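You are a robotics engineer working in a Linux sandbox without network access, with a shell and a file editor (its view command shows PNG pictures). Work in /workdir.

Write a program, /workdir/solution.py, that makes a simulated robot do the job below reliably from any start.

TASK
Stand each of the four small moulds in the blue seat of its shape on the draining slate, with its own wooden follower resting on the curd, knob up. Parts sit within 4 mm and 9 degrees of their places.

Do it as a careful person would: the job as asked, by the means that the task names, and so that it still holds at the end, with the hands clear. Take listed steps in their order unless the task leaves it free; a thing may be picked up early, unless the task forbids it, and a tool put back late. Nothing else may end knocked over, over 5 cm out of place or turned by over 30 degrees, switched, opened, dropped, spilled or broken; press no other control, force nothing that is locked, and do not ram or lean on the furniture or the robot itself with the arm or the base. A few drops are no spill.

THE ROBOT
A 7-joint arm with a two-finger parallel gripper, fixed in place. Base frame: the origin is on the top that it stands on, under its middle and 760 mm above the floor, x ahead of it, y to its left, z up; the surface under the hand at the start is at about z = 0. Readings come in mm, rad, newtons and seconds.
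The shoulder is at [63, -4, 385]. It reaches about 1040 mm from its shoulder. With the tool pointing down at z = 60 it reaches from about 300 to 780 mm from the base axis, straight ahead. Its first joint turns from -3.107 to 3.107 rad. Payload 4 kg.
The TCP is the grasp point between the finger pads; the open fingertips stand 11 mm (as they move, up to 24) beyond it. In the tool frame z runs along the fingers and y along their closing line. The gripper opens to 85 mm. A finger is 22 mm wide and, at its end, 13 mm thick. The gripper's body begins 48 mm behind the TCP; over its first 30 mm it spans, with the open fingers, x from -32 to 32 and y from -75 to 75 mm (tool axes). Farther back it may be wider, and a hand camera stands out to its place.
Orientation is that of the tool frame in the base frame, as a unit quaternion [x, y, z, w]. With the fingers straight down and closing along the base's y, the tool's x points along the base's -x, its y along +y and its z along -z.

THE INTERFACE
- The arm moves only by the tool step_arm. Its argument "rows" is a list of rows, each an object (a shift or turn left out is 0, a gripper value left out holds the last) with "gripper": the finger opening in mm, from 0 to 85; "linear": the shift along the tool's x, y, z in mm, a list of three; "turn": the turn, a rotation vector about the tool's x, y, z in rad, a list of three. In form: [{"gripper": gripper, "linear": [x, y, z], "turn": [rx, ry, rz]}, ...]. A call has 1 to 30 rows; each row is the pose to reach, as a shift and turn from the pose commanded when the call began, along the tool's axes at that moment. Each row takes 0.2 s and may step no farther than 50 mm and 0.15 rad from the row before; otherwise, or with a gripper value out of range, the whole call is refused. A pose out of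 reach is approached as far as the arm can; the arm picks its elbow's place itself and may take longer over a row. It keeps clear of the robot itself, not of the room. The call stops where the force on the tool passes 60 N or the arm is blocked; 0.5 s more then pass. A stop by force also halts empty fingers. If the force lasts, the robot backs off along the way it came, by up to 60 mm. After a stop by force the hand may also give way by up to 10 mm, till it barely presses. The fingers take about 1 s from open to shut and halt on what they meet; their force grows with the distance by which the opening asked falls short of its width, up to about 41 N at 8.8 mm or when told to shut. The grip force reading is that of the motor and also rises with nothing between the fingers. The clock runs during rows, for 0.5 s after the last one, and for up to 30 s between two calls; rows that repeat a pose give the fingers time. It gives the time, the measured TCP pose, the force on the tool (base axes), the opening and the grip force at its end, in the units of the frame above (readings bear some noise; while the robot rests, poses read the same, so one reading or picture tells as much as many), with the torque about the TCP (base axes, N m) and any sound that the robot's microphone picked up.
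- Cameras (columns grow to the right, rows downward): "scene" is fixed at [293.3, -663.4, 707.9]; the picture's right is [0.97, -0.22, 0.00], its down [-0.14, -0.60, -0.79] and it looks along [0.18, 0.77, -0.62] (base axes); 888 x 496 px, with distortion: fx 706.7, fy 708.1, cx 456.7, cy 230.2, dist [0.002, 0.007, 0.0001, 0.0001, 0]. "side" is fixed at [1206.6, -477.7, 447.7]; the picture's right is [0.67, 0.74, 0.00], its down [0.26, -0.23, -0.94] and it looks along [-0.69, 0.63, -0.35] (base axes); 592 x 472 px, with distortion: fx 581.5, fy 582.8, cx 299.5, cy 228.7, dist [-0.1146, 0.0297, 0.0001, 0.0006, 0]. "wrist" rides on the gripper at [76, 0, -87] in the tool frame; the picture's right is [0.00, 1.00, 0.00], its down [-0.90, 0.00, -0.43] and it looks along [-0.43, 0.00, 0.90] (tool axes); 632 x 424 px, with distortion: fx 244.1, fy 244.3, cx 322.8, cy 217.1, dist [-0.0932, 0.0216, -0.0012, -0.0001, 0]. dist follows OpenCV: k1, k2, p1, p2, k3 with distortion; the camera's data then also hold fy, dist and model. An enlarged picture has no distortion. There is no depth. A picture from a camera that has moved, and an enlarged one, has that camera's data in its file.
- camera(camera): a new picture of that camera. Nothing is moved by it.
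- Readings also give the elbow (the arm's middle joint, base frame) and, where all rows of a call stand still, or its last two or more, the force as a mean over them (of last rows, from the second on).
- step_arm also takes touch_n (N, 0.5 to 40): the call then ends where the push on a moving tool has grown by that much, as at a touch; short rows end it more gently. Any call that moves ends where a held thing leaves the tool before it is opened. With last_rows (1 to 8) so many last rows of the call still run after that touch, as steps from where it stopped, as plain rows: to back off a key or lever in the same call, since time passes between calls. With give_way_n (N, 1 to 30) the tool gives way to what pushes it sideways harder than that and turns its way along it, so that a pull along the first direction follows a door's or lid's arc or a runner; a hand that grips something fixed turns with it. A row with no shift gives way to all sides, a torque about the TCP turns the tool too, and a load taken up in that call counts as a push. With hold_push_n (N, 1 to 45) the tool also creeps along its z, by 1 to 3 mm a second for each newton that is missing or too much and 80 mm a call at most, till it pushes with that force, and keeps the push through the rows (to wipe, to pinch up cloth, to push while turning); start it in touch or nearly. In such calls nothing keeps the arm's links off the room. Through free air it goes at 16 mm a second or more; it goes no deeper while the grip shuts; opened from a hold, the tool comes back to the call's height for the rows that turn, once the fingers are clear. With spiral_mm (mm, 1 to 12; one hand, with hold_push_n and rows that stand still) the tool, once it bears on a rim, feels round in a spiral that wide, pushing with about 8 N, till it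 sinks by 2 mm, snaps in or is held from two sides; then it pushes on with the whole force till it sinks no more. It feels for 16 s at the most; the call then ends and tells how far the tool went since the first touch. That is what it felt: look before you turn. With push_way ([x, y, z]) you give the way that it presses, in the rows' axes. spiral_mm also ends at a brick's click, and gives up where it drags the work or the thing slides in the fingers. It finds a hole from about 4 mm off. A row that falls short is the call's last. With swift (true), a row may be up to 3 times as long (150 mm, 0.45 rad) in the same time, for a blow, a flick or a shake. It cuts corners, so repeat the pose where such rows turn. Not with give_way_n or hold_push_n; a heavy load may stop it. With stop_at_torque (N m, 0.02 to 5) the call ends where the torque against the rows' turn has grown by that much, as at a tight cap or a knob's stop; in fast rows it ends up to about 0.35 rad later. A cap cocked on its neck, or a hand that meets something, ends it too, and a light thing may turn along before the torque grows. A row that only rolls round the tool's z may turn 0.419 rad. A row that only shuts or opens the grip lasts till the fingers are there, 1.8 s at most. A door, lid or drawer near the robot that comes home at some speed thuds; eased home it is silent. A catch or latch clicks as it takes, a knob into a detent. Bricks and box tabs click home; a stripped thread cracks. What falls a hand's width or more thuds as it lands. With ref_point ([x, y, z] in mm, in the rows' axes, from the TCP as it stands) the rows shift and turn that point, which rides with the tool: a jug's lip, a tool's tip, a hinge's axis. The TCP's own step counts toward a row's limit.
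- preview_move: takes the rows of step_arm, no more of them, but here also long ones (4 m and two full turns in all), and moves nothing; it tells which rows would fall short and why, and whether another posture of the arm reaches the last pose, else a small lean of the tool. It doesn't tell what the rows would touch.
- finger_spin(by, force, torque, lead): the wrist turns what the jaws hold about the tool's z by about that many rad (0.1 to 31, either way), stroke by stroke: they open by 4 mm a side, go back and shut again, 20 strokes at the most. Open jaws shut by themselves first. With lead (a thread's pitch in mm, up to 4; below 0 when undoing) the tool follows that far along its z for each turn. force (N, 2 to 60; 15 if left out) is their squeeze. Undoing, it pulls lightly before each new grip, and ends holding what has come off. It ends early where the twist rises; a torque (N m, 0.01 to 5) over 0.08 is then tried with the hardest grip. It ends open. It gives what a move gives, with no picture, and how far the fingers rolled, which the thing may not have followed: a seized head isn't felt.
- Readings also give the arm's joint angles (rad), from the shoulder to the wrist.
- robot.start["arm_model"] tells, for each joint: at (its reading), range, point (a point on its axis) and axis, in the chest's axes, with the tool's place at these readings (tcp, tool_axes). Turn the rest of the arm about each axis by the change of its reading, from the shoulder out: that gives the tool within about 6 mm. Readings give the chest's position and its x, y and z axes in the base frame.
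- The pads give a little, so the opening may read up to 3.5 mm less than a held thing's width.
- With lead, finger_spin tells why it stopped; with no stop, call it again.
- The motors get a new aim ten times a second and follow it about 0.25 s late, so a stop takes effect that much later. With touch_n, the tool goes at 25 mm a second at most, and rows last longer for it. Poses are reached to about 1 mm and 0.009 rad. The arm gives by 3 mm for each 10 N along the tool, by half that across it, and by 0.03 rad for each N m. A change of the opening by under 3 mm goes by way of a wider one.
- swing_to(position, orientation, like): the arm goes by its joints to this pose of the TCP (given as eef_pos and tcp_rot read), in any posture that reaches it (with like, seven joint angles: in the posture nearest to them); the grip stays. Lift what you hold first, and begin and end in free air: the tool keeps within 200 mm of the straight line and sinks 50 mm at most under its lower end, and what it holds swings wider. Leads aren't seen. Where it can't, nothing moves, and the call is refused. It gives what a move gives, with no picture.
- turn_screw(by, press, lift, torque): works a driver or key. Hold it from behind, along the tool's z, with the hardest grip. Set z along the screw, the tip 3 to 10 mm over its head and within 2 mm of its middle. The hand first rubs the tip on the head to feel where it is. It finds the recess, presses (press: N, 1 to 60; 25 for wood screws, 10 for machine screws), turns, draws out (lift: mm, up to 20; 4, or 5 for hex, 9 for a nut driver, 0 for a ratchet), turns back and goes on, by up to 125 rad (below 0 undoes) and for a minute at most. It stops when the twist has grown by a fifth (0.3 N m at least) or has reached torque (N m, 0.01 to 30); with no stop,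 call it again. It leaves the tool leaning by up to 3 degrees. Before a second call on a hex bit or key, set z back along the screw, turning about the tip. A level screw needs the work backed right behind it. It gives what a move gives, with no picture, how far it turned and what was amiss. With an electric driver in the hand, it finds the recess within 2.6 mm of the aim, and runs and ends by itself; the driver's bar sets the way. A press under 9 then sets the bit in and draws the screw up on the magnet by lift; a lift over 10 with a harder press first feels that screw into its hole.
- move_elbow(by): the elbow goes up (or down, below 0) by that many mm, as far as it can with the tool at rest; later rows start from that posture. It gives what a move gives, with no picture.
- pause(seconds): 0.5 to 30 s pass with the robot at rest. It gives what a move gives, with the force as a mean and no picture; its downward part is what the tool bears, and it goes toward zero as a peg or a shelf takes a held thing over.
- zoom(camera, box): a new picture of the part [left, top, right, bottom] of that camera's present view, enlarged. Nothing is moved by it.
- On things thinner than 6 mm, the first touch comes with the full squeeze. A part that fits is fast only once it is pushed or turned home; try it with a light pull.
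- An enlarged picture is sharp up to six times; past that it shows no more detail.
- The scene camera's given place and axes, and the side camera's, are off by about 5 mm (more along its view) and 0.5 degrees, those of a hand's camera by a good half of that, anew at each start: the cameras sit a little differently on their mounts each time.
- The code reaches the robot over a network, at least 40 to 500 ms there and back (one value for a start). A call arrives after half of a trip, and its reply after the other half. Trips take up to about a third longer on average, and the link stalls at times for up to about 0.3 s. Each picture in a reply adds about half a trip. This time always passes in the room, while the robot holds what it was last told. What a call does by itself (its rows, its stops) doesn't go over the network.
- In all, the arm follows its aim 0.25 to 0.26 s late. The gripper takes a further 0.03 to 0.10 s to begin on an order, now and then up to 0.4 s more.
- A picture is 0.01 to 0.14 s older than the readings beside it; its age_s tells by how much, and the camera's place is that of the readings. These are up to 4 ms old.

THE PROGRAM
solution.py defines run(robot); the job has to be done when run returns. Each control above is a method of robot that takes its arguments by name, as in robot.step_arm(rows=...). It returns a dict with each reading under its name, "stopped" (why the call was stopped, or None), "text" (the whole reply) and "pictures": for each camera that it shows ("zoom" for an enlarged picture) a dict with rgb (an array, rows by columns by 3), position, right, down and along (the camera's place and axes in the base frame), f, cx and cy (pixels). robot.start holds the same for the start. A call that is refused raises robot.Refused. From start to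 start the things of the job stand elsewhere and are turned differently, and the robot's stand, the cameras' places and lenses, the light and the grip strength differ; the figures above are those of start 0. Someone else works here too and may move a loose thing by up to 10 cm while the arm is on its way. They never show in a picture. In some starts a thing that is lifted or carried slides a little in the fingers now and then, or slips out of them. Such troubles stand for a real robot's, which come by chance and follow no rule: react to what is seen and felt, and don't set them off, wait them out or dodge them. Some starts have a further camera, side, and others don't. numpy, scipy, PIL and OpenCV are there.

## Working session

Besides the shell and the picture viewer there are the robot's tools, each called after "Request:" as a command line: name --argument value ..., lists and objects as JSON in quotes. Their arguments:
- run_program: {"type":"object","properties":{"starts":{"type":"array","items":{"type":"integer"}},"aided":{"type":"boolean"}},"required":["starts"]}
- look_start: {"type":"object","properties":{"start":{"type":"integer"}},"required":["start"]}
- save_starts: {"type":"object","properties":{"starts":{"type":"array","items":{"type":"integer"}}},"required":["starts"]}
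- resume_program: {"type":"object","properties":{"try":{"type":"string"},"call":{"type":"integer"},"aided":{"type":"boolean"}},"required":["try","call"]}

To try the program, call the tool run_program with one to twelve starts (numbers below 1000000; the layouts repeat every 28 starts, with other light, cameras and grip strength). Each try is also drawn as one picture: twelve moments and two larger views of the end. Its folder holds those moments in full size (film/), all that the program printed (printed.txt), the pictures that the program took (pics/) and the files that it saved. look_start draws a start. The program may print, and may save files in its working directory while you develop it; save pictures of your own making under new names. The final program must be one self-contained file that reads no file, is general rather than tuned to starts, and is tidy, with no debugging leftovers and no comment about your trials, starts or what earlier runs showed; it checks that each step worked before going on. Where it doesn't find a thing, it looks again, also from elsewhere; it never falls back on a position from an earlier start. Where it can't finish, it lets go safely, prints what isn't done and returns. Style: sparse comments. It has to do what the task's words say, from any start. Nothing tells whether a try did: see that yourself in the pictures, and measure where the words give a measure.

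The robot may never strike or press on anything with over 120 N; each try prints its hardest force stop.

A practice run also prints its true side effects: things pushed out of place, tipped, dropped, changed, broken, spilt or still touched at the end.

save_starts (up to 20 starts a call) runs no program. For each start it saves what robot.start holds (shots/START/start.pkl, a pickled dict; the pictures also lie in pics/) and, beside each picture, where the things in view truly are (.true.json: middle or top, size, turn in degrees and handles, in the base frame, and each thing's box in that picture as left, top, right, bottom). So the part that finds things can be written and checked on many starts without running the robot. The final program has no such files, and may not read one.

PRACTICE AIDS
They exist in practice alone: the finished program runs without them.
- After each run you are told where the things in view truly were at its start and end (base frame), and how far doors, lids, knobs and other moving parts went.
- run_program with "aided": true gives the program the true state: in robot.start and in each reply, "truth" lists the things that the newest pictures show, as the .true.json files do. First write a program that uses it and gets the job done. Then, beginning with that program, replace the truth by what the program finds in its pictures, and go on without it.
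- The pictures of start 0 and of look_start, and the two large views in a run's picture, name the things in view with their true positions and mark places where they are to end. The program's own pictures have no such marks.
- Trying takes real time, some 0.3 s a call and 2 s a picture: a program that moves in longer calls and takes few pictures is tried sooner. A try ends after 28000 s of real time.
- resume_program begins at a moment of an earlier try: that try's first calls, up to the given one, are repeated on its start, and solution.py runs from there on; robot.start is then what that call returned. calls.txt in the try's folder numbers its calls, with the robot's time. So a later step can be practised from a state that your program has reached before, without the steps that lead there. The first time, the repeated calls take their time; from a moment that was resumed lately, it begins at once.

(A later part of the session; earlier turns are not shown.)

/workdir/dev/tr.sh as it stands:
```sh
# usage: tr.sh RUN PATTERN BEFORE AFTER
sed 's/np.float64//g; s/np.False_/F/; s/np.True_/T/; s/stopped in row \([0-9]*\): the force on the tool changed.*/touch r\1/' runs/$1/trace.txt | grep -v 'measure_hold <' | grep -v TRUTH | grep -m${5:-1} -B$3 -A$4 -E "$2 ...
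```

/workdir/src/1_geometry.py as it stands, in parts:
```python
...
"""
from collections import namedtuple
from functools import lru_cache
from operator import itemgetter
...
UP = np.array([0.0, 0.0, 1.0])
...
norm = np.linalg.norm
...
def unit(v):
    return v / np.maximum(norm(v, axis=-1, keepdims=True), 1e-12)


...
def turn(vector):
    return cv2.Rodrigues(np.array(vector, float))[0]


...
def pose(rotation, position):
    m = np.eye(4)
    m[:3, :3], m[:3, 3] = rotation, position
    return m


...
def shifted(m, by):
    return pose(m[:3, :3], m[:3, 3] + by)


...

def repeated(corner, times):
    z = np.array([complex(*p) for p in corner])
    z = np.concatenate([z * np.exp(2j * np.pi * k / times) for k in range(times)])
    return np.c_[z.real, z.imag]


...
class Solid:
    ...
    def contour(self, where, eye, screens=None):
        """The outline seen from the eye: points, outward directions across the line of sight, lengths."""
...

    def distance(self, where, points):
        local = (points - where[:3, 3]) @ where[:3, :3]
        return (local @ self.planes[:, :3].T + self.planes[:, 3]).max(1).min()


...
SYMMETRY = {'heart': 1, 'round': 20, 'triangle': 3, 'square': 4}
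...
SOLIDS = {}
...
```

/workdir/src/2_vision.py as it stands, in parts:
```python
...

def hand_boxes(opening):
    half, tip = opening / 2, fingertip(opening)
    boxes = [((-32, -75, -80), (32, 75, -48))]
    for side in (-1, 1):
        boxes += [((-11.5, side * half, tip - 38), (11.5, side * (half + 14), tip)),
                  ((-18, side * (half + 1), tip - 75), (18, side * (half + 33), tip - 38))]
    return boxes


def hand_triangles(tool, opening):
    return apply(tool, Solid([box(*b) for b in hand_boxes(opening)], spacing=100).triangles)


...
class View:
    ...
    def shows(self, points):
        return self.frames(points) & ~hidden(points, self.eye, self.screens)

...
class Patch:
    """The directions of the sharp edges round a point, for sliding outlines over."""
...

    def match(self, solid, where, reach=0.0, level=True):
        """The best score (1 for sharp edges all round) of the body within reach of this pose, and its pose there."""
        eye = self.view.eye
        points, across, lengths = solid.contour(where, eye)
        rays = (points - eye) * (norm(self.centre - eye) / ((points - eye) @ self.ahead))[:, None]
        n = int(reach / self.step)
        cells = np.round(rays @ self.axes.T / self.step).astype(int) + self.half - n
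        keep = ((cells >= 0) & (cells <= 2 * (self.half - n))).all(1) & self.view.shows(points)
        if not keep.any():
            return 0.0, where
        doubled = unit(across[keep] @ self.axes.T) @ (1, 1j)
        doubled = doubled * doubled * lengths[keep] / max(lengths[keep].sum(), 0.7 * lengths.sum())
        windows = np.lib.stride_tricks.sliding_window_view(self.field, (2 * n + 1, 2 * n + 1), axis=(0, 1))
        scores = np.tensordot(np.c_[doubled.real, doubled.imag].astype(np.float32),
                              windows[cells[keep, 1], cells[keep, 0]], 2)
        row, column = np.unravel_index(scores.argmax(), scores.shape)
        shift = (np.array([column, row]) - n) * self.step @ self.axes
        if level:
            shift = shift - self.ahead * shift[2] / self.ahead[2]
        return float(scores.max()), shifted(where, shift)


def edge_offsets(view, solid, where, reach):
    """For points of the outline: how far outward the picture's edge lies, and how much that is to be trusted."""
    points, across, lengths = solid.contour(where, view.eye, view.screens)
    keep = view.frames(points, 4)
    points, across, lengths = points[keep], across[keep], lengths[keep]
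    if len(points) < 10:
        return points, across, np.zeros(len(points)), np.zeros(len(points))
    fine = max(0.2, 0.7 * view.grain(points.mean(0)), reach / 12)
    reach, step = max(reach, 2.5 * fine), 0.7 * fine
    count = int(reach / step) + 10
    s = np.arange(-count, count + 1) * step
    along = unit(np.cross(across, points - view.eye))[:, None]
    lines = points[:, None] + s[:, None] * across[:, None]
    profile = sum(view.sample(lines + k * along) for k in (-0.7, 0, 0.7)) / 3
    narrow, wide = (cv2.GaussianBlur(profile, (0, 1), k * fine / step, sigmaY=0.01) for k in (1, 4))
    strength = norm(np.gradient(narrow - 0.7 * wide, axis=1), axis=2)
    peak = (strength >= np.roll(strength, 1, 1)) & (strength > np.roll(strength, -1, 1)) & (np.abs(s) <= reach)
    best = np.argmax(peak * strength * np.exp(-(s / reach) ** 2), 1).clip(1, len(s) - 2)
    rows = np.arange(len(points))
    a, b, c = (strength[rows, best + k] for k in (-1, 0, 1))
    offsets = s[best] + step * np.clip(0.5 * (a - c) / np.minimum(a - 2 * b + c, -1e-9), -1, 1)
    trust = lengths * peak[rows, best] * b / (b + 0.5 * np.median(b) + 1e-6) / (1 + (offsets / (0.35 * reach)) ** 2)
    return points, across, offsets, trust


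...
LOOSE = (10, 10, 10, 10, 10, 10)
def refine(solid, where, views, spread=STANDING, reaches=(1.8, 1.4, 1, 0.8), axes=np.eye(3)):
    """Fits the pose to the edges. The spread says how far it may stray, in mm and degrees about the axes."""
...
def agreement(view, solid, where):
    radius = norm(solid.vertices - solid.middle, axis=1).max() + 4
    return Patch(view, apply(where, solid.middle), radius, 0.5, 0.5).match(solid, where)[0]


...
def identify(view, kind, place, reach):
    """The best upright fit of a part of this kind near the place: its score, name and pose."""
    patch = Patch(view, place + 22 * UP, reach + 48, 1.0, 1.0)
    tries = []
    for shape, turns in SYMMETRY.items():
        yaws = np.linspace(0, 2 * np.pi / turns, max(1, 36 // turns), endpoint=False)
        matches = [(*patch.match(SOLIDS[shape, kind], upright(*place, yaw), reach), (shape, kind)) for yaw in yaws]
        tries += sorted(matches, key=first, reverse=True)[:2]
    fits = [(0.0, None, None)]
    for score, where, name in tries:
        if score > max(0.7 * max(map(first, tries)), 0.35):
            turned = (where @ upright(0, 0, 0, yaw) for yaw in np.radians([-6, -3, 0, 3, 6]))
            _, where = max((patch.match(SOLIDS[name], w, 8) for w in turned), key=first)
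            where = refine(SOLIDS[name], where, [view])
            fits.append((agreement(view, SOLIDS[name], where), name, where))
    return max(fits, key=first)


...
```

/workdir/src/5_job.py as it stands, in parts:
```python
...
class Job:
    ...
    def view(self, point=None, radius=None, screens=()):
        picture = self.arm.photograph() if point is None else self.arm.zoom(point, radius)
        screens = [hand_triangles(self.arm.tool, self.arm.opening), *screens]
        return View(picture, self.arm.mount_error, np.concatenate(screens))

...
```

View /workdir/start0/pics/000_scene.png

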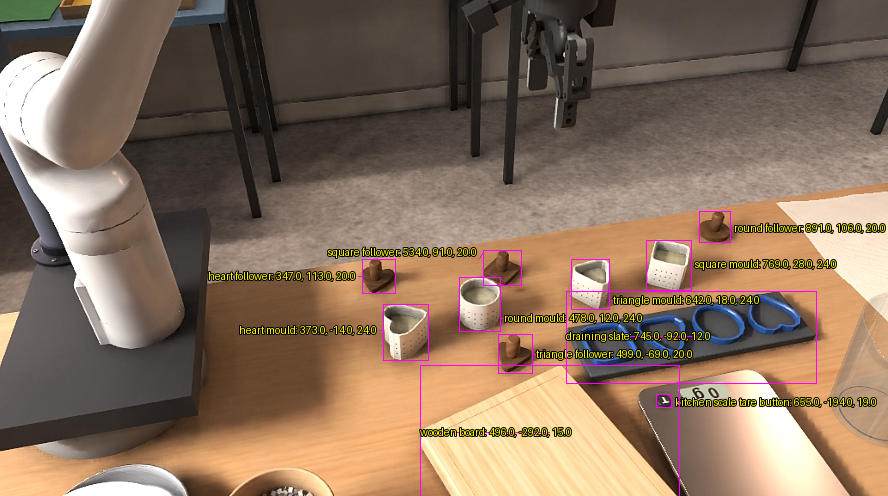

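```bash
cd /workdir; ls runs | tail -30; ls runs/011_start1; cat dev/t_x.py dev/draw.py dev/data.py dev/stats.py dev/t_parts.py; cat dev/tab.txt | head -40
```

```text
006_start0
007_start0
008_start21
008_start3
009_start28
009_start29
009_start33
009_start34
009_start35
009_start37
009_start38
009_start40
009_start41
009_start44
009_start45
009_start50
010_start0
010_start2
011_start1
011_start11
011_start12
011_start13
011_start14
011_start21
011_start26
011_start3
011_start5
011_start6
011_start7
011_start9
calls.txt
film
film.png
log.pkl
pics
printed.txt
solution.py
trace.txt
from draw import *
import re
def views(run):
    L=load('/workdir/runs/'+run)
    for l in L: l['v']=View(l['pic'],l['mount'],hand_triangles(l['tool'],l['w']))
    return L
if __name__=='__main__':
  ims=[]
  for run,t in (('011_start1',86),('011_start3',427),('011_start26',193),('011_start11',1377)):
    l=[l for l in views(run) if l['t']>t][0]; ims.append(l['pic']['rgb'][...,::-1].copy())
  for run in ('011_start3','011_start7','011_start13','011_start14'):
    L=views(run); n=('heart' if run.endswith('13') else 'triangle','follower')
    k=[i for i,l in enumerate(L) if l['tag']=='inspect' and n in l['places'] and l['places'][n][2,3]>30][0]
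    l=L[k]; w=L[k+1]['places'].get(n); print(run,l['places'][n][:3,3],w[:3,3],tilt_of(w))
    ims.append(overlay(l['v'],[(SOLIDS[n],w,(0,0,255)),(SOLIDS[n],l['places'][n],(0,255,0))],(w[:3,3]+10*UP,45),2))
  sheet(ims,4,'a.jpg',(480,400))
from t_parts import *
def overlay(v,items,crop=None,scale=1):
    im=v.picture['rgb'][...,::-1].copy()
    if scale!=1: im=cv2.resize(im,None,fx=scale,fy=scale,interpolation=cv2.INTER_CUBIC)
    for solid,w,col in items:
        p,_,_=solid.contour(w,v.eye,v.screens)
        for x,y in (v.project(p)+0.5)*scale-0.5: cv2.circle(im,(int(x*16),int(y*16)),10,col,-1,cv2.LINE_AA,4)
    if crop is not None:
        c=(v.project(crop[0])*scale).astype(int); h=int(crop[1]/v.grain(crop[0])*scale)
        im=np.pad(im,((h+900,h+900),(h+900,h+900),(0,0)))[c[1]+900:c[1]+900+2*h,c[0]+900:c[0]+900+2*h]
    return im
import pickle, glob, cv2, numpy as np, sys
sys.path.insert(0,'/workdir')
def load(run):
    L=pickle.load(open(run+'/log.pkl','rb'))
    for l in L: l['pic']['rgb']=cv2.imdecode(l['pic'].pop('png'),1)
    return L
RUNS=sorted(p[:-8] for p in glob.glob('/workdir/runs/00[89]_*/log.pkl'))
def sheet(ims,cols,path,size=(474,316)):
    ims=[cv2.resize(i,size,interpolation=cv2.INTER_AREA) for i in ims]
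    while len(ims)%cols: ims.append(np.zeros_like(ims[0]))
    cv2.imwrite(path,np.vstack([np.hstack(ims[i:i+cols]) for i in range(0,len(ims),cols)]))
import re,glob,sys,ast,numpy as np
for f in sorted(sum((glob.glob('/workdir/runs/%s_*/trace.txt'%p) for p in sys.argv[1:]),[])):
    name=None; out=[]
    for line in open(f):
        line=line.replace('np.float64','')
        m=re.search(r"move < \(\('(\w+)', '(\w+)'\)",line)
        if m: name=m[1][0]+m[2][0]
        m=re.search(r"measure_hold > (.*)",line)
        if m:
            d,r,s,e=ast.literal_eval(m[1]); hold=(d,r,s,e)
        m=re.search(r"lower > (\S+)",line)
        if m and (np.linalg.norm(hold[0])>2.2 or np.linalg.norm(hold[1])>3 or abs(float(m[1]))>2.2 or float(hold[2])<0.35): out.append('  %s %s %s %s %s low %.1f'%(name,*hold[:3],hold[3][:-6],float(m[1])))
    print(f.split('/')[-2]); print('\n'.join(out)) if out else None
from data import *
from solution import *
import time
cal=pickle.load(open('cal.pkl','rb'))
def true_pose(t,name,z):
    y=np.radians(t['yaw']); m=SOLIDS[name].middle
    c=np.array(t['centre'],float)-turn(y*UP)@m
    return upright(c[0],c[1],z,y)
def yerr(name,a,b):
    k=SYMMETRY[name[0]]; return np.degrees(wrap(k*(yaw_of(a)-yaw_of(b)))/k)
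if __name__=='__main__':
  for r in RUNS[int(sys.argv[1])::2]:
    L=load(r); slate,m=cal[r]; z=slate[2,3]
    for l in L:
        if l['tag']!='survey': continue
        v=View(l['pic'],m,hand_triangles(l['tool'],l['w']))
        T={n:true_pose(l['T'][' '.join(n)],n,z) for n in SOLIDS if ' '.join(n) in l['T']}
        vis={n for n,w in T.items() if v.shows(apply(w,SOLIDS[n].vertices)).mean()>0.9}
        t0=time.time(); out=[]; got=set(); fp=[]
        for kind in ('mould','follower'):
            B=blobs(v,kind)
            for i,p in enumerate(B):
                f=identify(v,[n for n in SOLIDS if n[1]==kind],np.array([p[0],p[1],z]),18)
                if not f: continue
                s,n,w=f[0]; s2=max([x[0] for x in f if x[1]!=n],default=0)
                near=[k for k in T if apart(T[k],w)<12]
                if near and near[0][1]==kind:
                    k=near[0]; got.add(k)
                    out.append('%s%s#%d %.2f/%.2f%s %.1f/%.0f'%(k[0][0],k[1][0],i,s,s2,'' if k==n else ' WRONG',apart(T[k],w),yerr(k,w,T[k]) if k[0]!='round' else 0))
                else: fp.append('%s%.2f'%(kind[0],s))
        print(r[-7:],'|'.join(out),'MISS',[k for k in vis-got],'fp',sorted(fp,key=lambda x:-float(x[1:]))[:3],len(fp),'%.1fs'%(time.time()-t0),flush=True)
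== 0 [543.0, -19.1, 347.1] [0.0, 1.0, 0.0, 0.0] ['scene', 'wrist', 'side'] [0.679, 0.782, 1.396, 1.48, -0.768, 1.513, -2.438] [-0.1, -0.2, 384.6]
   draining slate     [745.0, -92.0, 12.0] [320.0, 88.0, 23.0] 180.0 0 r=750
   heart follower     [347.0, 113.0, 20.0] [49.0, 48.0, 39.0] -21.0 0 r=364
   heart mould        [373.0, -14.0, 24.0] [57.0, 56.0, 48.0] 96.0 0 r=373
   round follower     [891.0, 106.0, 20.0] [48.0, 48.0, 39.0] 100.0 0 r=897
   round mould        [478.0, 12.0, 24.0] [56.0, 56.0, 48.0] 180.0 0 r=478
   square follower    [534.0, 91.0, 20.0] [43.0, 43.0, 39.0] 40.0 0 r=541
   square mould       [769.0, 28.0, 24.0] [51.0, 51.0, 48.0] -124.0 0 r=769
   triangle follower  [499.0, -69.0, 20.0] [46.0, 42.0, 39.0] 25.0 0 r=503
   triangle mould     [642.0, 18.0, 24.0] [55.0, 50.0, 48.0] 68.0 0 r=642
   others ['kitchen scale tare button', 'wooden board']
== 1 [215.2, 445.2, 274.5] [0.0, 1.0, 0.0, 0.0] ['scene', 'wrist', 'side'] [1.161, 0.517, -0.108, 1.62, 0.063, 1.009, 1.854] [-0.2, 0.0, 384.9]
   heart follower     [461.0, 565.0, 20.0] [49.0, 48.0, 39.0] 167.0 0 r=729
   heart mould        [485.0, 388.0, 24.0] [57.0, 56.0, 48.0] 164.0 0 r=621
   round follower     [594.0, 346.0, 20.0] [48.0, 48.0, 39.0] -155.0 0 r=687
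   round mould        [396.0, 445.0, 24.0] [56.0, 56.0, 48.0] 130.0 0 r=595
   square follower    [361.0, 383.0, 20.0] [43.0, 43.0, 39.0] -46.0 0 r=526
   square mould       [759.0, 197.0, 24.0] [51.0, 51.0, 48.0] -140.0 0 r=784
   triangle follower  [340.0, 546.0, 20.0] [46.0, 42.0, 39.0] -56.0 0 r=643
   triangle mould     [546.0, 469.0, 24.0] [55.0, 50.0, 48.0] -50.0 0 r=719
   others ['paper cup of salt', 'wooden board', 'dough scraper', 'kitchen scale tare button', 'steel dish']
== 2 [539.9, 63.5, 291.4] [0.0, 1.0, 0.001, 0.001] ['scene', 'wrist', 'side'] [-0.461, 0.764, -1.068, 1.529, 0.691, 1.26, 2.438] [0.0, -0.1, 384.7]
   draining slate     [532.0, 186.0, 12.0] [320.0, 88.0, 23.0] 135.0 0 r=563
   heart follower     [479.0, 532.0, 20.0] [49.0, 48.0, 39.0] -2.0 0 r=715
   heart mould        [281.0, 538.0, 24.0] [57.0, 56.0, 48.0] -167.0 0 r=606
   round follower     [645.0, 367.0, 20.0] [48.0, 48.0, 39.0] 52.0 0 r=742
   round mould        [354.0, 437.0, 24.0] [56.0, 56.0, 48.0] -99.0 0 r=562
   square follower    [502.0, 388.0, 20.0] [43.0, 43.0, 39.0] 135.0 0 r=634
   square mould       [562.0, 308.0, 24.0] [51.0, 51.0, 48.0] 104.0 0 r=640
   triangle follower  [709.0, 304.0, 20.0] [46.0, 42.0, 39.0] 13.0 0 r=771
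   triangle mould     [670.0, 218.0, 24.0] [55.0, 50.0, 48.0] -109.0 0 r=704
   others ['measuring jug', 'kitchen scale', 'kitchen scale tare button', 'ladle', 'ricotta basket', 'dial thermometer']
== 3 [163.6, -491.9, 283.5] [0.0, 1.0, 0.0, 0.0] ['scene', 'wrist', 'side'] [-1.253, 0.564, 0.18, 1.499, -0.108, 1.087, -1.686] [-0.1, -0.1, 384.7]
   draining slate     [356.0, -556.0, 12.0] [320.0, 88.0, 23.0] 135.0 0 r=660
   heart follower     [340.0, -244.0, 20.0] [49.0, 48.0, 39.0] -138.0 0 r=418
   heart mould        [248.0, -353.0, 24.0] [57.0, 56.0, 48.0] 12.0 0 r=431
   round follower     [508.0, -416.0, 20.0] [48.0, 48.0, 39.0] 156.0 0 r=656
   round mould        [114.0, -262.0, 24.0] [56.0, 56.0, 48.0] 162.0 0 r=285
   square follower    [577.0, -488.0, 20.0] [43.0, 43.0, 39.0] -43.0 0 r=755
   square mould       [393.0, -336.0, 24.0] [51.0, 51.0, 48.0] 158.0 0 r=517
```

```bash
cd /workdir; for r in 1 3 26 11; do echo == $r; cat runs/011_start$r/printed.txt | head -12 | cut -c1-200; done; sh dev/tr.sh 011_start1 'slipped' 14 6; sh dev/tr.sh 011_start3 'slipped' 10 3;  sh dev/tr.sh 011_start26 'slipped' 10 3
```

```text
== 1
heart mould: it slipped out of the fingers
Not done: heart mould, heart follower
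== 3
heart mould: it slipped out of the fingers
triangle follower: it is not where it was
Not done: heart mould, heart follower, round mould, round follower, triangle follower
== 26
square mould: it slipped out of the fingers
heart mould: it is not where it was
heart mould: it is not where it was
heart mould: it is not where it was
heart mould: it is not where it was
heart mould: it is not where it was
heart mould: it is not where it was
heart mould: it is not where it was
heart mould: it is not where it was
heart mould: it is not where it was
heart mould: it is not where it was
heart mould: it is not where it was
== 11
triangle follower: it has been moved
triangle follower: it has been moved
triangle follower: it is not where it was
heart follower: it slipped out of the fingers
Not done: round mould, round follower, triangle follower
  69.8    #22 step_arm 2  [485.7, 382.9, 90.0] F [0.2, 0.5, 0.6] w 85.0 0.0 j [0.8, 1.0, 0.1, 1.4, -0.1, 0.8, -0.0]  
  69.8 view > 9 #23 pick
  69.8 record > (('heart', 'mould'), [482.2, 386.4, 0.3], '0.80', 'err [-2.0, 0.8, 0.3] yaw -0.3 tilt 0.0/0 age 0', F)
  71.3    #24 step_arm 1  [486.7, 382.7, 78.8] F [-0.5, -0.2, 0.5] w 67.4 0.1 j [0.8, 1.0, 0.1, 1.4, -0.1, 0.8, -0.0]  
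  74.2    #25 step_arm 3 {'touch_n': 4} [487.0, 383.7, 37.0] F [0.1, -0.3, 0.2] w 67.4 0.1 j [0.8, 1.1, 0.1, 1.4, -0.1, 0.7, -0.0]  
  75.4    #26 step_arm 1  [487.1, 383.6, 37.1] F [0.0, 0.2, 0.2] w 53.7 22.1 j [0.8, 1.1, 0.1, 1.4, -0.1, 0.7, -0.0]  
  76.2    #27 step_arm 1  [485.8, 382.7, 49.2] F [0.2, -0.2, -0.5] w 53.7 21.7 j [0.8, 1.0, 0.1, 1.4, -0.1, 0.7, -0.0]  
  82.1    #28 step_arm 26  [567.7, 94.4, 81.4] F [0.1, -0.5, -1.3] w 53.7 21.8 j [0.3, 0.9, 0.2, 1.6, -0.2, 0.6, 0.1]  
  82.1 view > 10 #29 measure_hold
  82.1 measure_hold > ([-1.7, -1.4, 3.7], [-0.0, 0.8, 0.2], '0.60', 'err [-1.4, 1.1, -0.0] yaw 0.0 tilt 0.5/0 age 0')
  82.1 view > 11 #30 measure_home
  82.1 measure_home > ([-0.0, -0.2, -0.0], '0.08')
  84.4    #31 step_arm 3  [621.8, 98.3, 84.1] F [-0.1, -0.1, -0.9] w 41.2 0.0 j [0.3, 1.0, 0.2, 1.4, -0.2, 0.8, 0.1]  
  85.2    #32 step_arm 2  [623.4, 99.0, 86.4] F [1.5, -0.6, 1.8] w 41.2 0.0 j [0.3, 1.0, 0.2, 1.4, -0.2, 0.8, 0.1] stopped in row 1: the held thing left the tool; the com
  85.2 move ! Setback('it slipped out of the fingers')
  88.8    #33 step_arm 15  [572.9, 97.7, 291.2] F [0.2, -0.6, -0.1] w 84.8 0.1 j [0.3, 0.4, 0.2, 1.8, -0.1, 0.6, 0.1]  
  88.8 view > 12 #34 search
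  94.2    #35 step_arm 7  [535.0, 26.3, 291.5] F [-0.1, -0.4, 0.0] w 84.8 0.0 j [0.2, 0.3, 0.2, 2.0, -0.2, 0.5, 0.2]  
  94.2 view > 13 #36 search
 100.8    #37 step_arm 11  [695.7, 208.1, 290.9] F [-0.1, -0.5, -0.8] w 84.8 0.0 j [0.4, 0.7, 0.2, 1.3, -0.2, 0.8, 0.1]  
 100.8 view > 14 #38 search
 408.4 record > (('heart', 'mould'), [245.9, -349.9, 0.5], '0.91', 'err [-1.6, 0.7, 0.5] yaw 0.1 tilt 0.0/0 age 0', F)
 413.0    #139 step_arm 2  [268.2, -347.7, 88.2] F [-0.2, -0.2, -0.8] w 85.1 0.0 j [-0.5, 0.9, 0.4, 1.8, 0.0, 0.7, -2.2]  
 413.0 view > 58 #140 pick
 413.0 record > (('heart', 'mould'), [246.1, -349.8, 0.5], '0.90', 'err [-1.4, 0.7, 0.5] yaw 0.1 tilt 0.0/0 age 0', F)
 415.0    #141 step_arm 1  [265.4, -348.7, 77.4] F [-1.2, 1.3, -0.6] w 70.4 0.0 j [-0.5, 0.9, 0.4, 1.8, 0.0, 0.6, -2.1]  
 417.3    #142 step_arm 2 {'touch_n': 4} [249.4, -351.5, 40.2] F [-0.3, 0.6, 0.4] w 70.4 0.1 j [-0.6, 1.0, 0.4, 1.9, 0.0, 0.5, -2.1]  
 418.5    #143 step_arm 1  [249.9, -351.7, 40.4] F [0.5, -0.3, 0.2] w 56.5 22.0 j [-0.6, 1.0, 0.4, 1.9, 0.0, 0.5, -2.1]  
 419.4    #144 step_arm 1  [250.2, -352.0, 51.5] F [-0.6, -0.1, -1.1] w 56.5 21.6 j [-0.6, 1.0, 0.4, 1.9, 0.0, 0.6, -2.1]  
 426.1    #145 step_arm 30  [403.6, -601.0, 94.8] F [-1.2, 2.1, 9.7] w 45.1 2.4 j [-1.4, 1.1, -0.5, 1.3, 0.8, 0.5, -0.2]  
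 427.0    #146 step_arm 3  [403.7, -601.0, 95.2] F [-0.2, 0.5, 1.8] w 44.2 0.1 j [-1.4, 1.1, -0.5, 1.3, 0.8, 0.5, -0.2] stopped in row 1: the held thing left the tool; th
 427.0 move ! Setback('it slipped out of the fingers')
 430.6    #147 step_arm 15  [382.4, -568.0, 292.6] F [0.2, -1.0, -0.1] w 84.8 0.1 j [-1.4, 0.8, -0.6, 1.3, 0.6, 0.9, -0.4]  
 430.6 view > 59 #148 search
 435.8    #149 step_arm 6  [431.9, -555.7, 291.9] F [-0.6, 0.2, 0.5] w 84.8 0.1 j [-1.3, 0.8, -0.6, 1.2, 0.6, 0.9, -0.4]  
 172.7 record > (('square', 'follower'), [514.2, 108.6, 1.2], '0.80', 'err [0.2, 1.6, 0.8] yaw -0.6 tilt 0.0/0 age 0', False)
 179.5    #45 step_arm 2  [703.6, 45.5, 89.3] F [-0.2, -0.8, 0.0] w 85.2 0.1 j [0.0, 1.1, -0.1, 1.0, 0.1, 1.0, 0.7]  
 179.5 view > 20 #46 pick
 179.5 record > (('square', 'mould'), [702.7, 46.0, 1.1], '0.83', 'err [0.7, 2.0, 1.1] yaw -0.4 tilt 0.0/0 age 0', F)
 182.2    #47 step_arm 1  [704.0, 45.7, 80.0] F [-0.8, -0.1, 0.1] w 65.2 0.1 j [0.0, 1.1, -0.1, 1.0, 0.1, 1.0, 0.7]  
 184.5    #48 step_arm 3 {'touch_n': 4} [703.6, 45.7, 40.3] F [-0.4, 0.4, 0.1] w 65.2 0.0 j [0.0, 1.2, -0.0, 1.0, 0.1, 0.9, 0.7]  
 185.9    #49 step_arm 1  [703.4, 45.4, 40.5] F [0.1, 0.9, 0.3] w 50.9 33.6 j [0.0, 1.2, -0.1, 1.0, 0.1, 0.9, 0.7]  
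 186.9    #50 step_arm 1  [702.8, 45.6, 52.1] F [-0.2, 0.5, -1.3] w 50.9 33.6 j [0.0, 1.2, -0.1, 1.0, 0.1, 0.9, 0.7]  
 191.6    #51 step_arm 18  [523.8, -90.6, 98.7] F [-0.2, 0.4, -0.6] w 39.3 0.1 j [-0.1, 0.8, 0.1, 1.8, -0.2, 0.6, 0.3] stopped in row 18: the held thing left the tool; th
 192.8    #52 step_arm 2  [523.2, -89.2, 158.5] F [0.6, -0.2, -0.6] w 39.3 0.1 j [-0.1, 0.7, 0.1, 1.8, -0.1, 0.7, 0.3]  
 192.8 move ! Setback('it slipped out of the fingers')
 196.3    #53 step_arm 14  [482.4, -81.1, 293.9] F [0.2, 1.0, -0.2] w 84.9 0.0 j [-0.0, 0.2, 0.2, 2.1, -0.1, 0.5, 0.1]  
 196.3 view > 21 #54 search
 203.0    #55 step_arm 7  [503.8, -181.0, 294.0] F [0.0, 0.0, -0.8] w 84.9 0.1 j [-0.2, 0.3, 0.2, 2.0, -0.2, 0.5, 0.2]  
```

```bash
cd /workdir/dev; python3 t_x.py; ls
```

```text
011_start3 [ 327.69310644 -529.69633875   47.83371851] [ 328.10964386 -528.71892668   52.23773507] 0.575047553029873
011_start7 [607.85449951 -90.85378237  47.64994346] [607.41440214 -90.87266009  51.25269884] 0.9380467232620584
011_start13 [ 762.49579413 -142.15135537   47.12141862] [ 762.57065602 -143.23955802   52.87477137] 1.1530658073612126
011_start14 [705.33551236 -94.44585823  46.81157998] [705.04302393 -93.80601719  52.70309104] 0.735034696288688
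a.jpg
b.jpg
base0.py
build.sh
cal.pkl
collect.py
data.py
draw.py
eng.py
m_scene_0.jpg
m_scene_12.jpg
m_scene_24.jpg
m_wrist_0.jpg
m_wrist_12.jpg
m_wrist_24.jpg
model.pkl
modelfit.py
rect.py
spy.py
stats.py
t_close.py
t_col.py
t_col2.py
t_hand.py
t_parts.py
t_plan.py
t_prof.py
t_sheet.py
t_slate.py
t_spot.py
t_x.py
t_y.py
tab.py
tab.txt
tab2.py
tr.sh
```

View /workdir/dev/a.jpg

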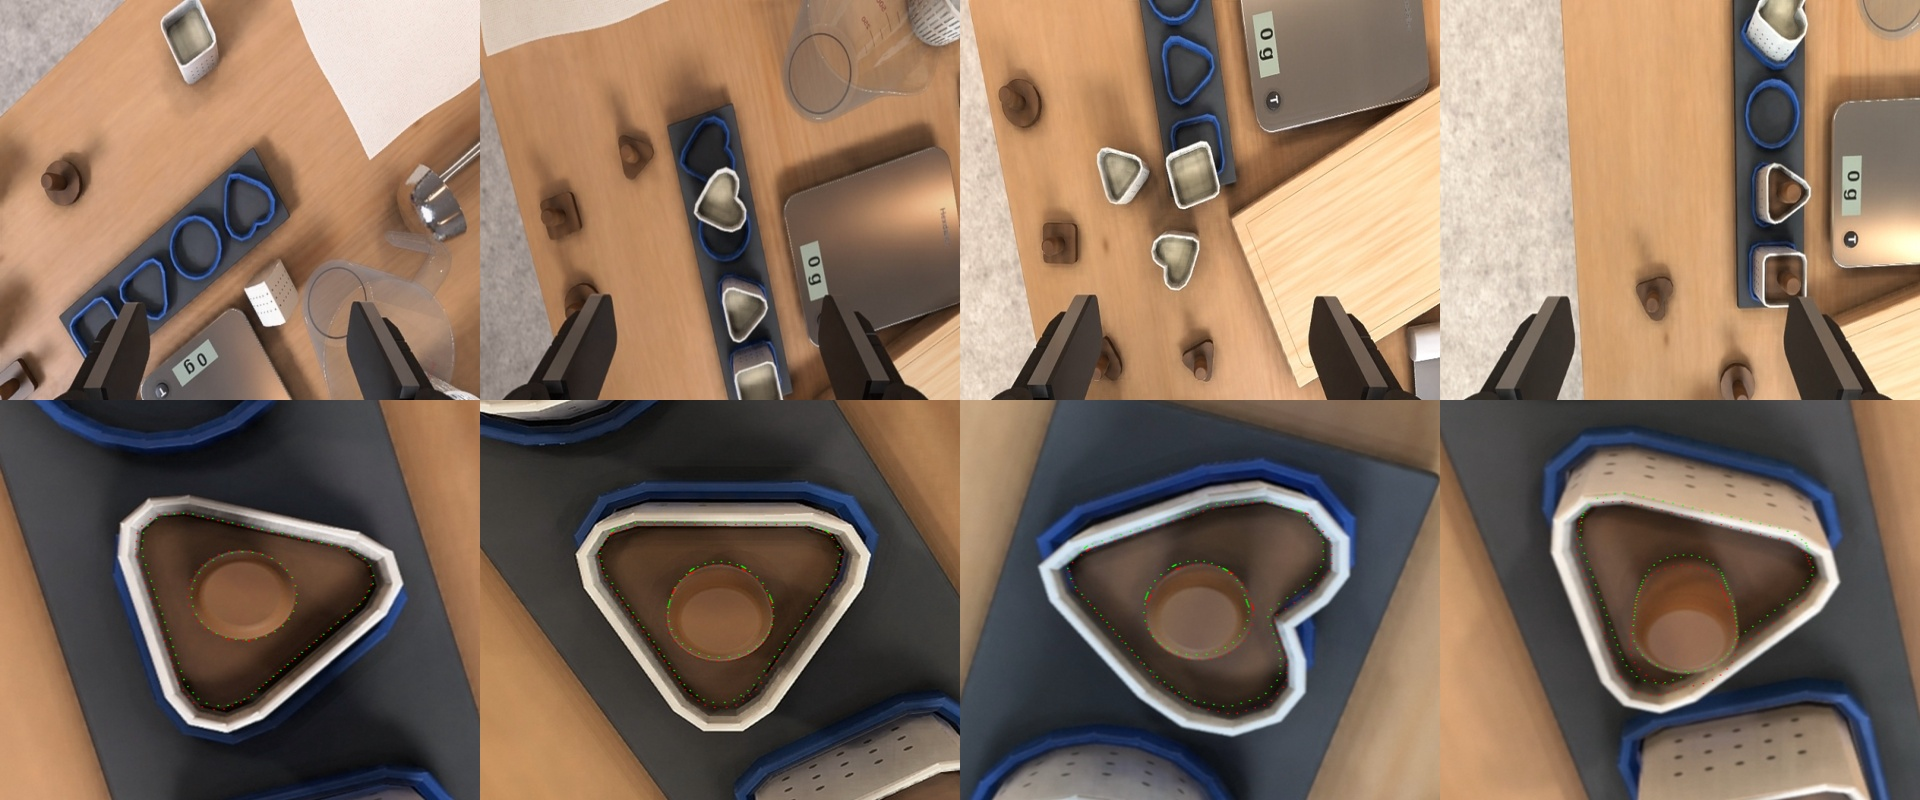

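```bash
cd /workdir; cp -r src dev/src_v1; python3 - <<'EOF'
import re
p='src/1_geometry.py'; s=open(p).read()
s=s.replace('''from collections import namedtuple
''','''from collections import Counter, namedtuple
''')
s=s.replace('''def repeated(corner, times):''','''def lattice(*spans):
    return np.stack(np.meshgrid(*spans), -1).reshape(-1, len(spans))


def circle(count, turns=1):
    """Angles evenly spread over a full turn, or over one of its equal shares."""
    return np.linspace(0, 2 * np.pi / turns, max(1, round(count / turns)), endpoint=False)


def level(angle):
    return np.array([np.cos(angle), np.sin(angle), 0.0])


def repeated(corner, times):''')
s=s.replace('''    def distance(self, where, points):''','''    def resting(self, rotation, place):
        """The pose with this rotation that has the middle over the place and the lowest point as high as it."""
        return pose(rotation, place - np.r_[(rotation @ self.middle)[:2], (self.vertices @ rotation[2]).min()])

    def distance(self, where, points):''')
open(p,'w').write(s)

p='src/2_vision.py'; s=open(p).read()
s=s.replace("boxes = [((-32, -75, -80), (32, 75, -48))]","boxes = [((-body, -75, -80), (body, 75, -48))]").replace("def hand_boxes(opening):","def hand_boxes(opening, body=32):").replace("for b in hand_boxes(opening)], spacing","for b in hand_boxes(opening, body=22)], spacing")
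a=s.index("    def match(self, solid"); b=s.index("def edge_offsets")
s=s[:a]+'''    def cells(self, points):
        rays = points - self.view.eye
        rays = rays * (norm(self.centre - self.view.eye) / (rays @ self.ahead))[:, None]
        return np.round(rays @ self.axes.T / self.step).astype(int)

    def scores(self, solid, where, n):
        """How well the body's outline lies on edges (1 for sharp ones all round), slid by up to n cells each way."""
        points, across, lengths = solid.contour(where, self.view.eye)
        cells = self.cells(points) + self.half - n
        keep = ((cells >= 0) & (cells <= 2 * (self.half - n))).all(1) & self.view.shows(points)
        doubled = unit(across[keep] @ self.axes.T) @ (1, 1j)
        doubled = doubled * doubled * lengths[keep] / max(lengths[keep].sum(), 0.7 * lengths.sum())
        windows = np.lib.stride_tricks.sliding_window_view(self.field, (2 * n + 1, 2 * n + 1), axis=(0, 1))
        weights = np.c_[doubled.real, doubled.imag].astype(np.float32)
        return np.tensordot(weights, windows[cells[keep, 1], cells[keep, 0]], 2)

    def match(self, solid, where, reach=0.0, keep_height=True):
        """The best score of the body within reach of this pose, and its pose there."""
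        n = int(reach / self.step)
        scores = self.scores(solid, where, n)
        row, column = np.unravel_index(scores.argmax(), scores.shape)
        shift = (np.array([column, row]) - n) * self.step @ self.axes
        if keep_height:
            shift = shift - self.ahead * shift[2] / self.ahead[2]
        return float(scores.max()), shifted(where, shift)


'''+s[b:]
s=s.replace('''        yaws = np.linspace(0, 2 * np.pi / turns, max(1, 36 // turns), endpoint=False)
''','''        yaws = circle(36 if turns < 10 else 1, turns)
''')
s=s.rstrip('\n')+'''


def locate(views, name, place):
    """The best fit, in any attitude, of a part that lies on the table near the place or on something low there."""
    solid, centre = SOLIDS[name], place + 40 * UP
    patches = [Patch(view, centre, 105, 1.7, 1.7) for view in views]
    span = np.arange(-30, 31, 2.5)
    shifts = lattice(span, span, np.arange(-15, 50, 3.0))
    shifts = shifts[norm(shifts[:, :2], axis=1) < 31]
    cells = [patch.cells(centre + shifts) for patch in patches]
    reaches = [np.abs(c).max() for c in cells]
    indices = [(c + n) @ (1, 2 * n + 1) for c, n in zip(cells, reaches)]
    tries = []
    for tilt in np.radians(np.arange(0, 181, 15)):
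        for way in circle(24 * np.sin(tilt)):
            for yaw in circle(24, SYMMETRY[name[0]]):
                where = solid.resting(turn(tilt * level(way)) @ turn(yaw * UP), place + 15 * UP)
                total = sum(patch.scores(solid, where, n).take(k) for patch, n, k in zip(patches, reaches, indices))
                tries.append((total.max(), shifted(where, shifts[total.argmax()])))
    fits = []
    for _, where in sorted(tries, key=first)[-40:]:
        where = refine(solid, where, views, LOOSE, (5, 4, 3, 2.2, 1.6, 1.2, 1))
        fits.append((np.mean([agreement(view, solid, where) for view in views]), where))
    return max(fits, key=first)
'''
open(p,'w').write(s)
EOF
```

```text
(no output)
```

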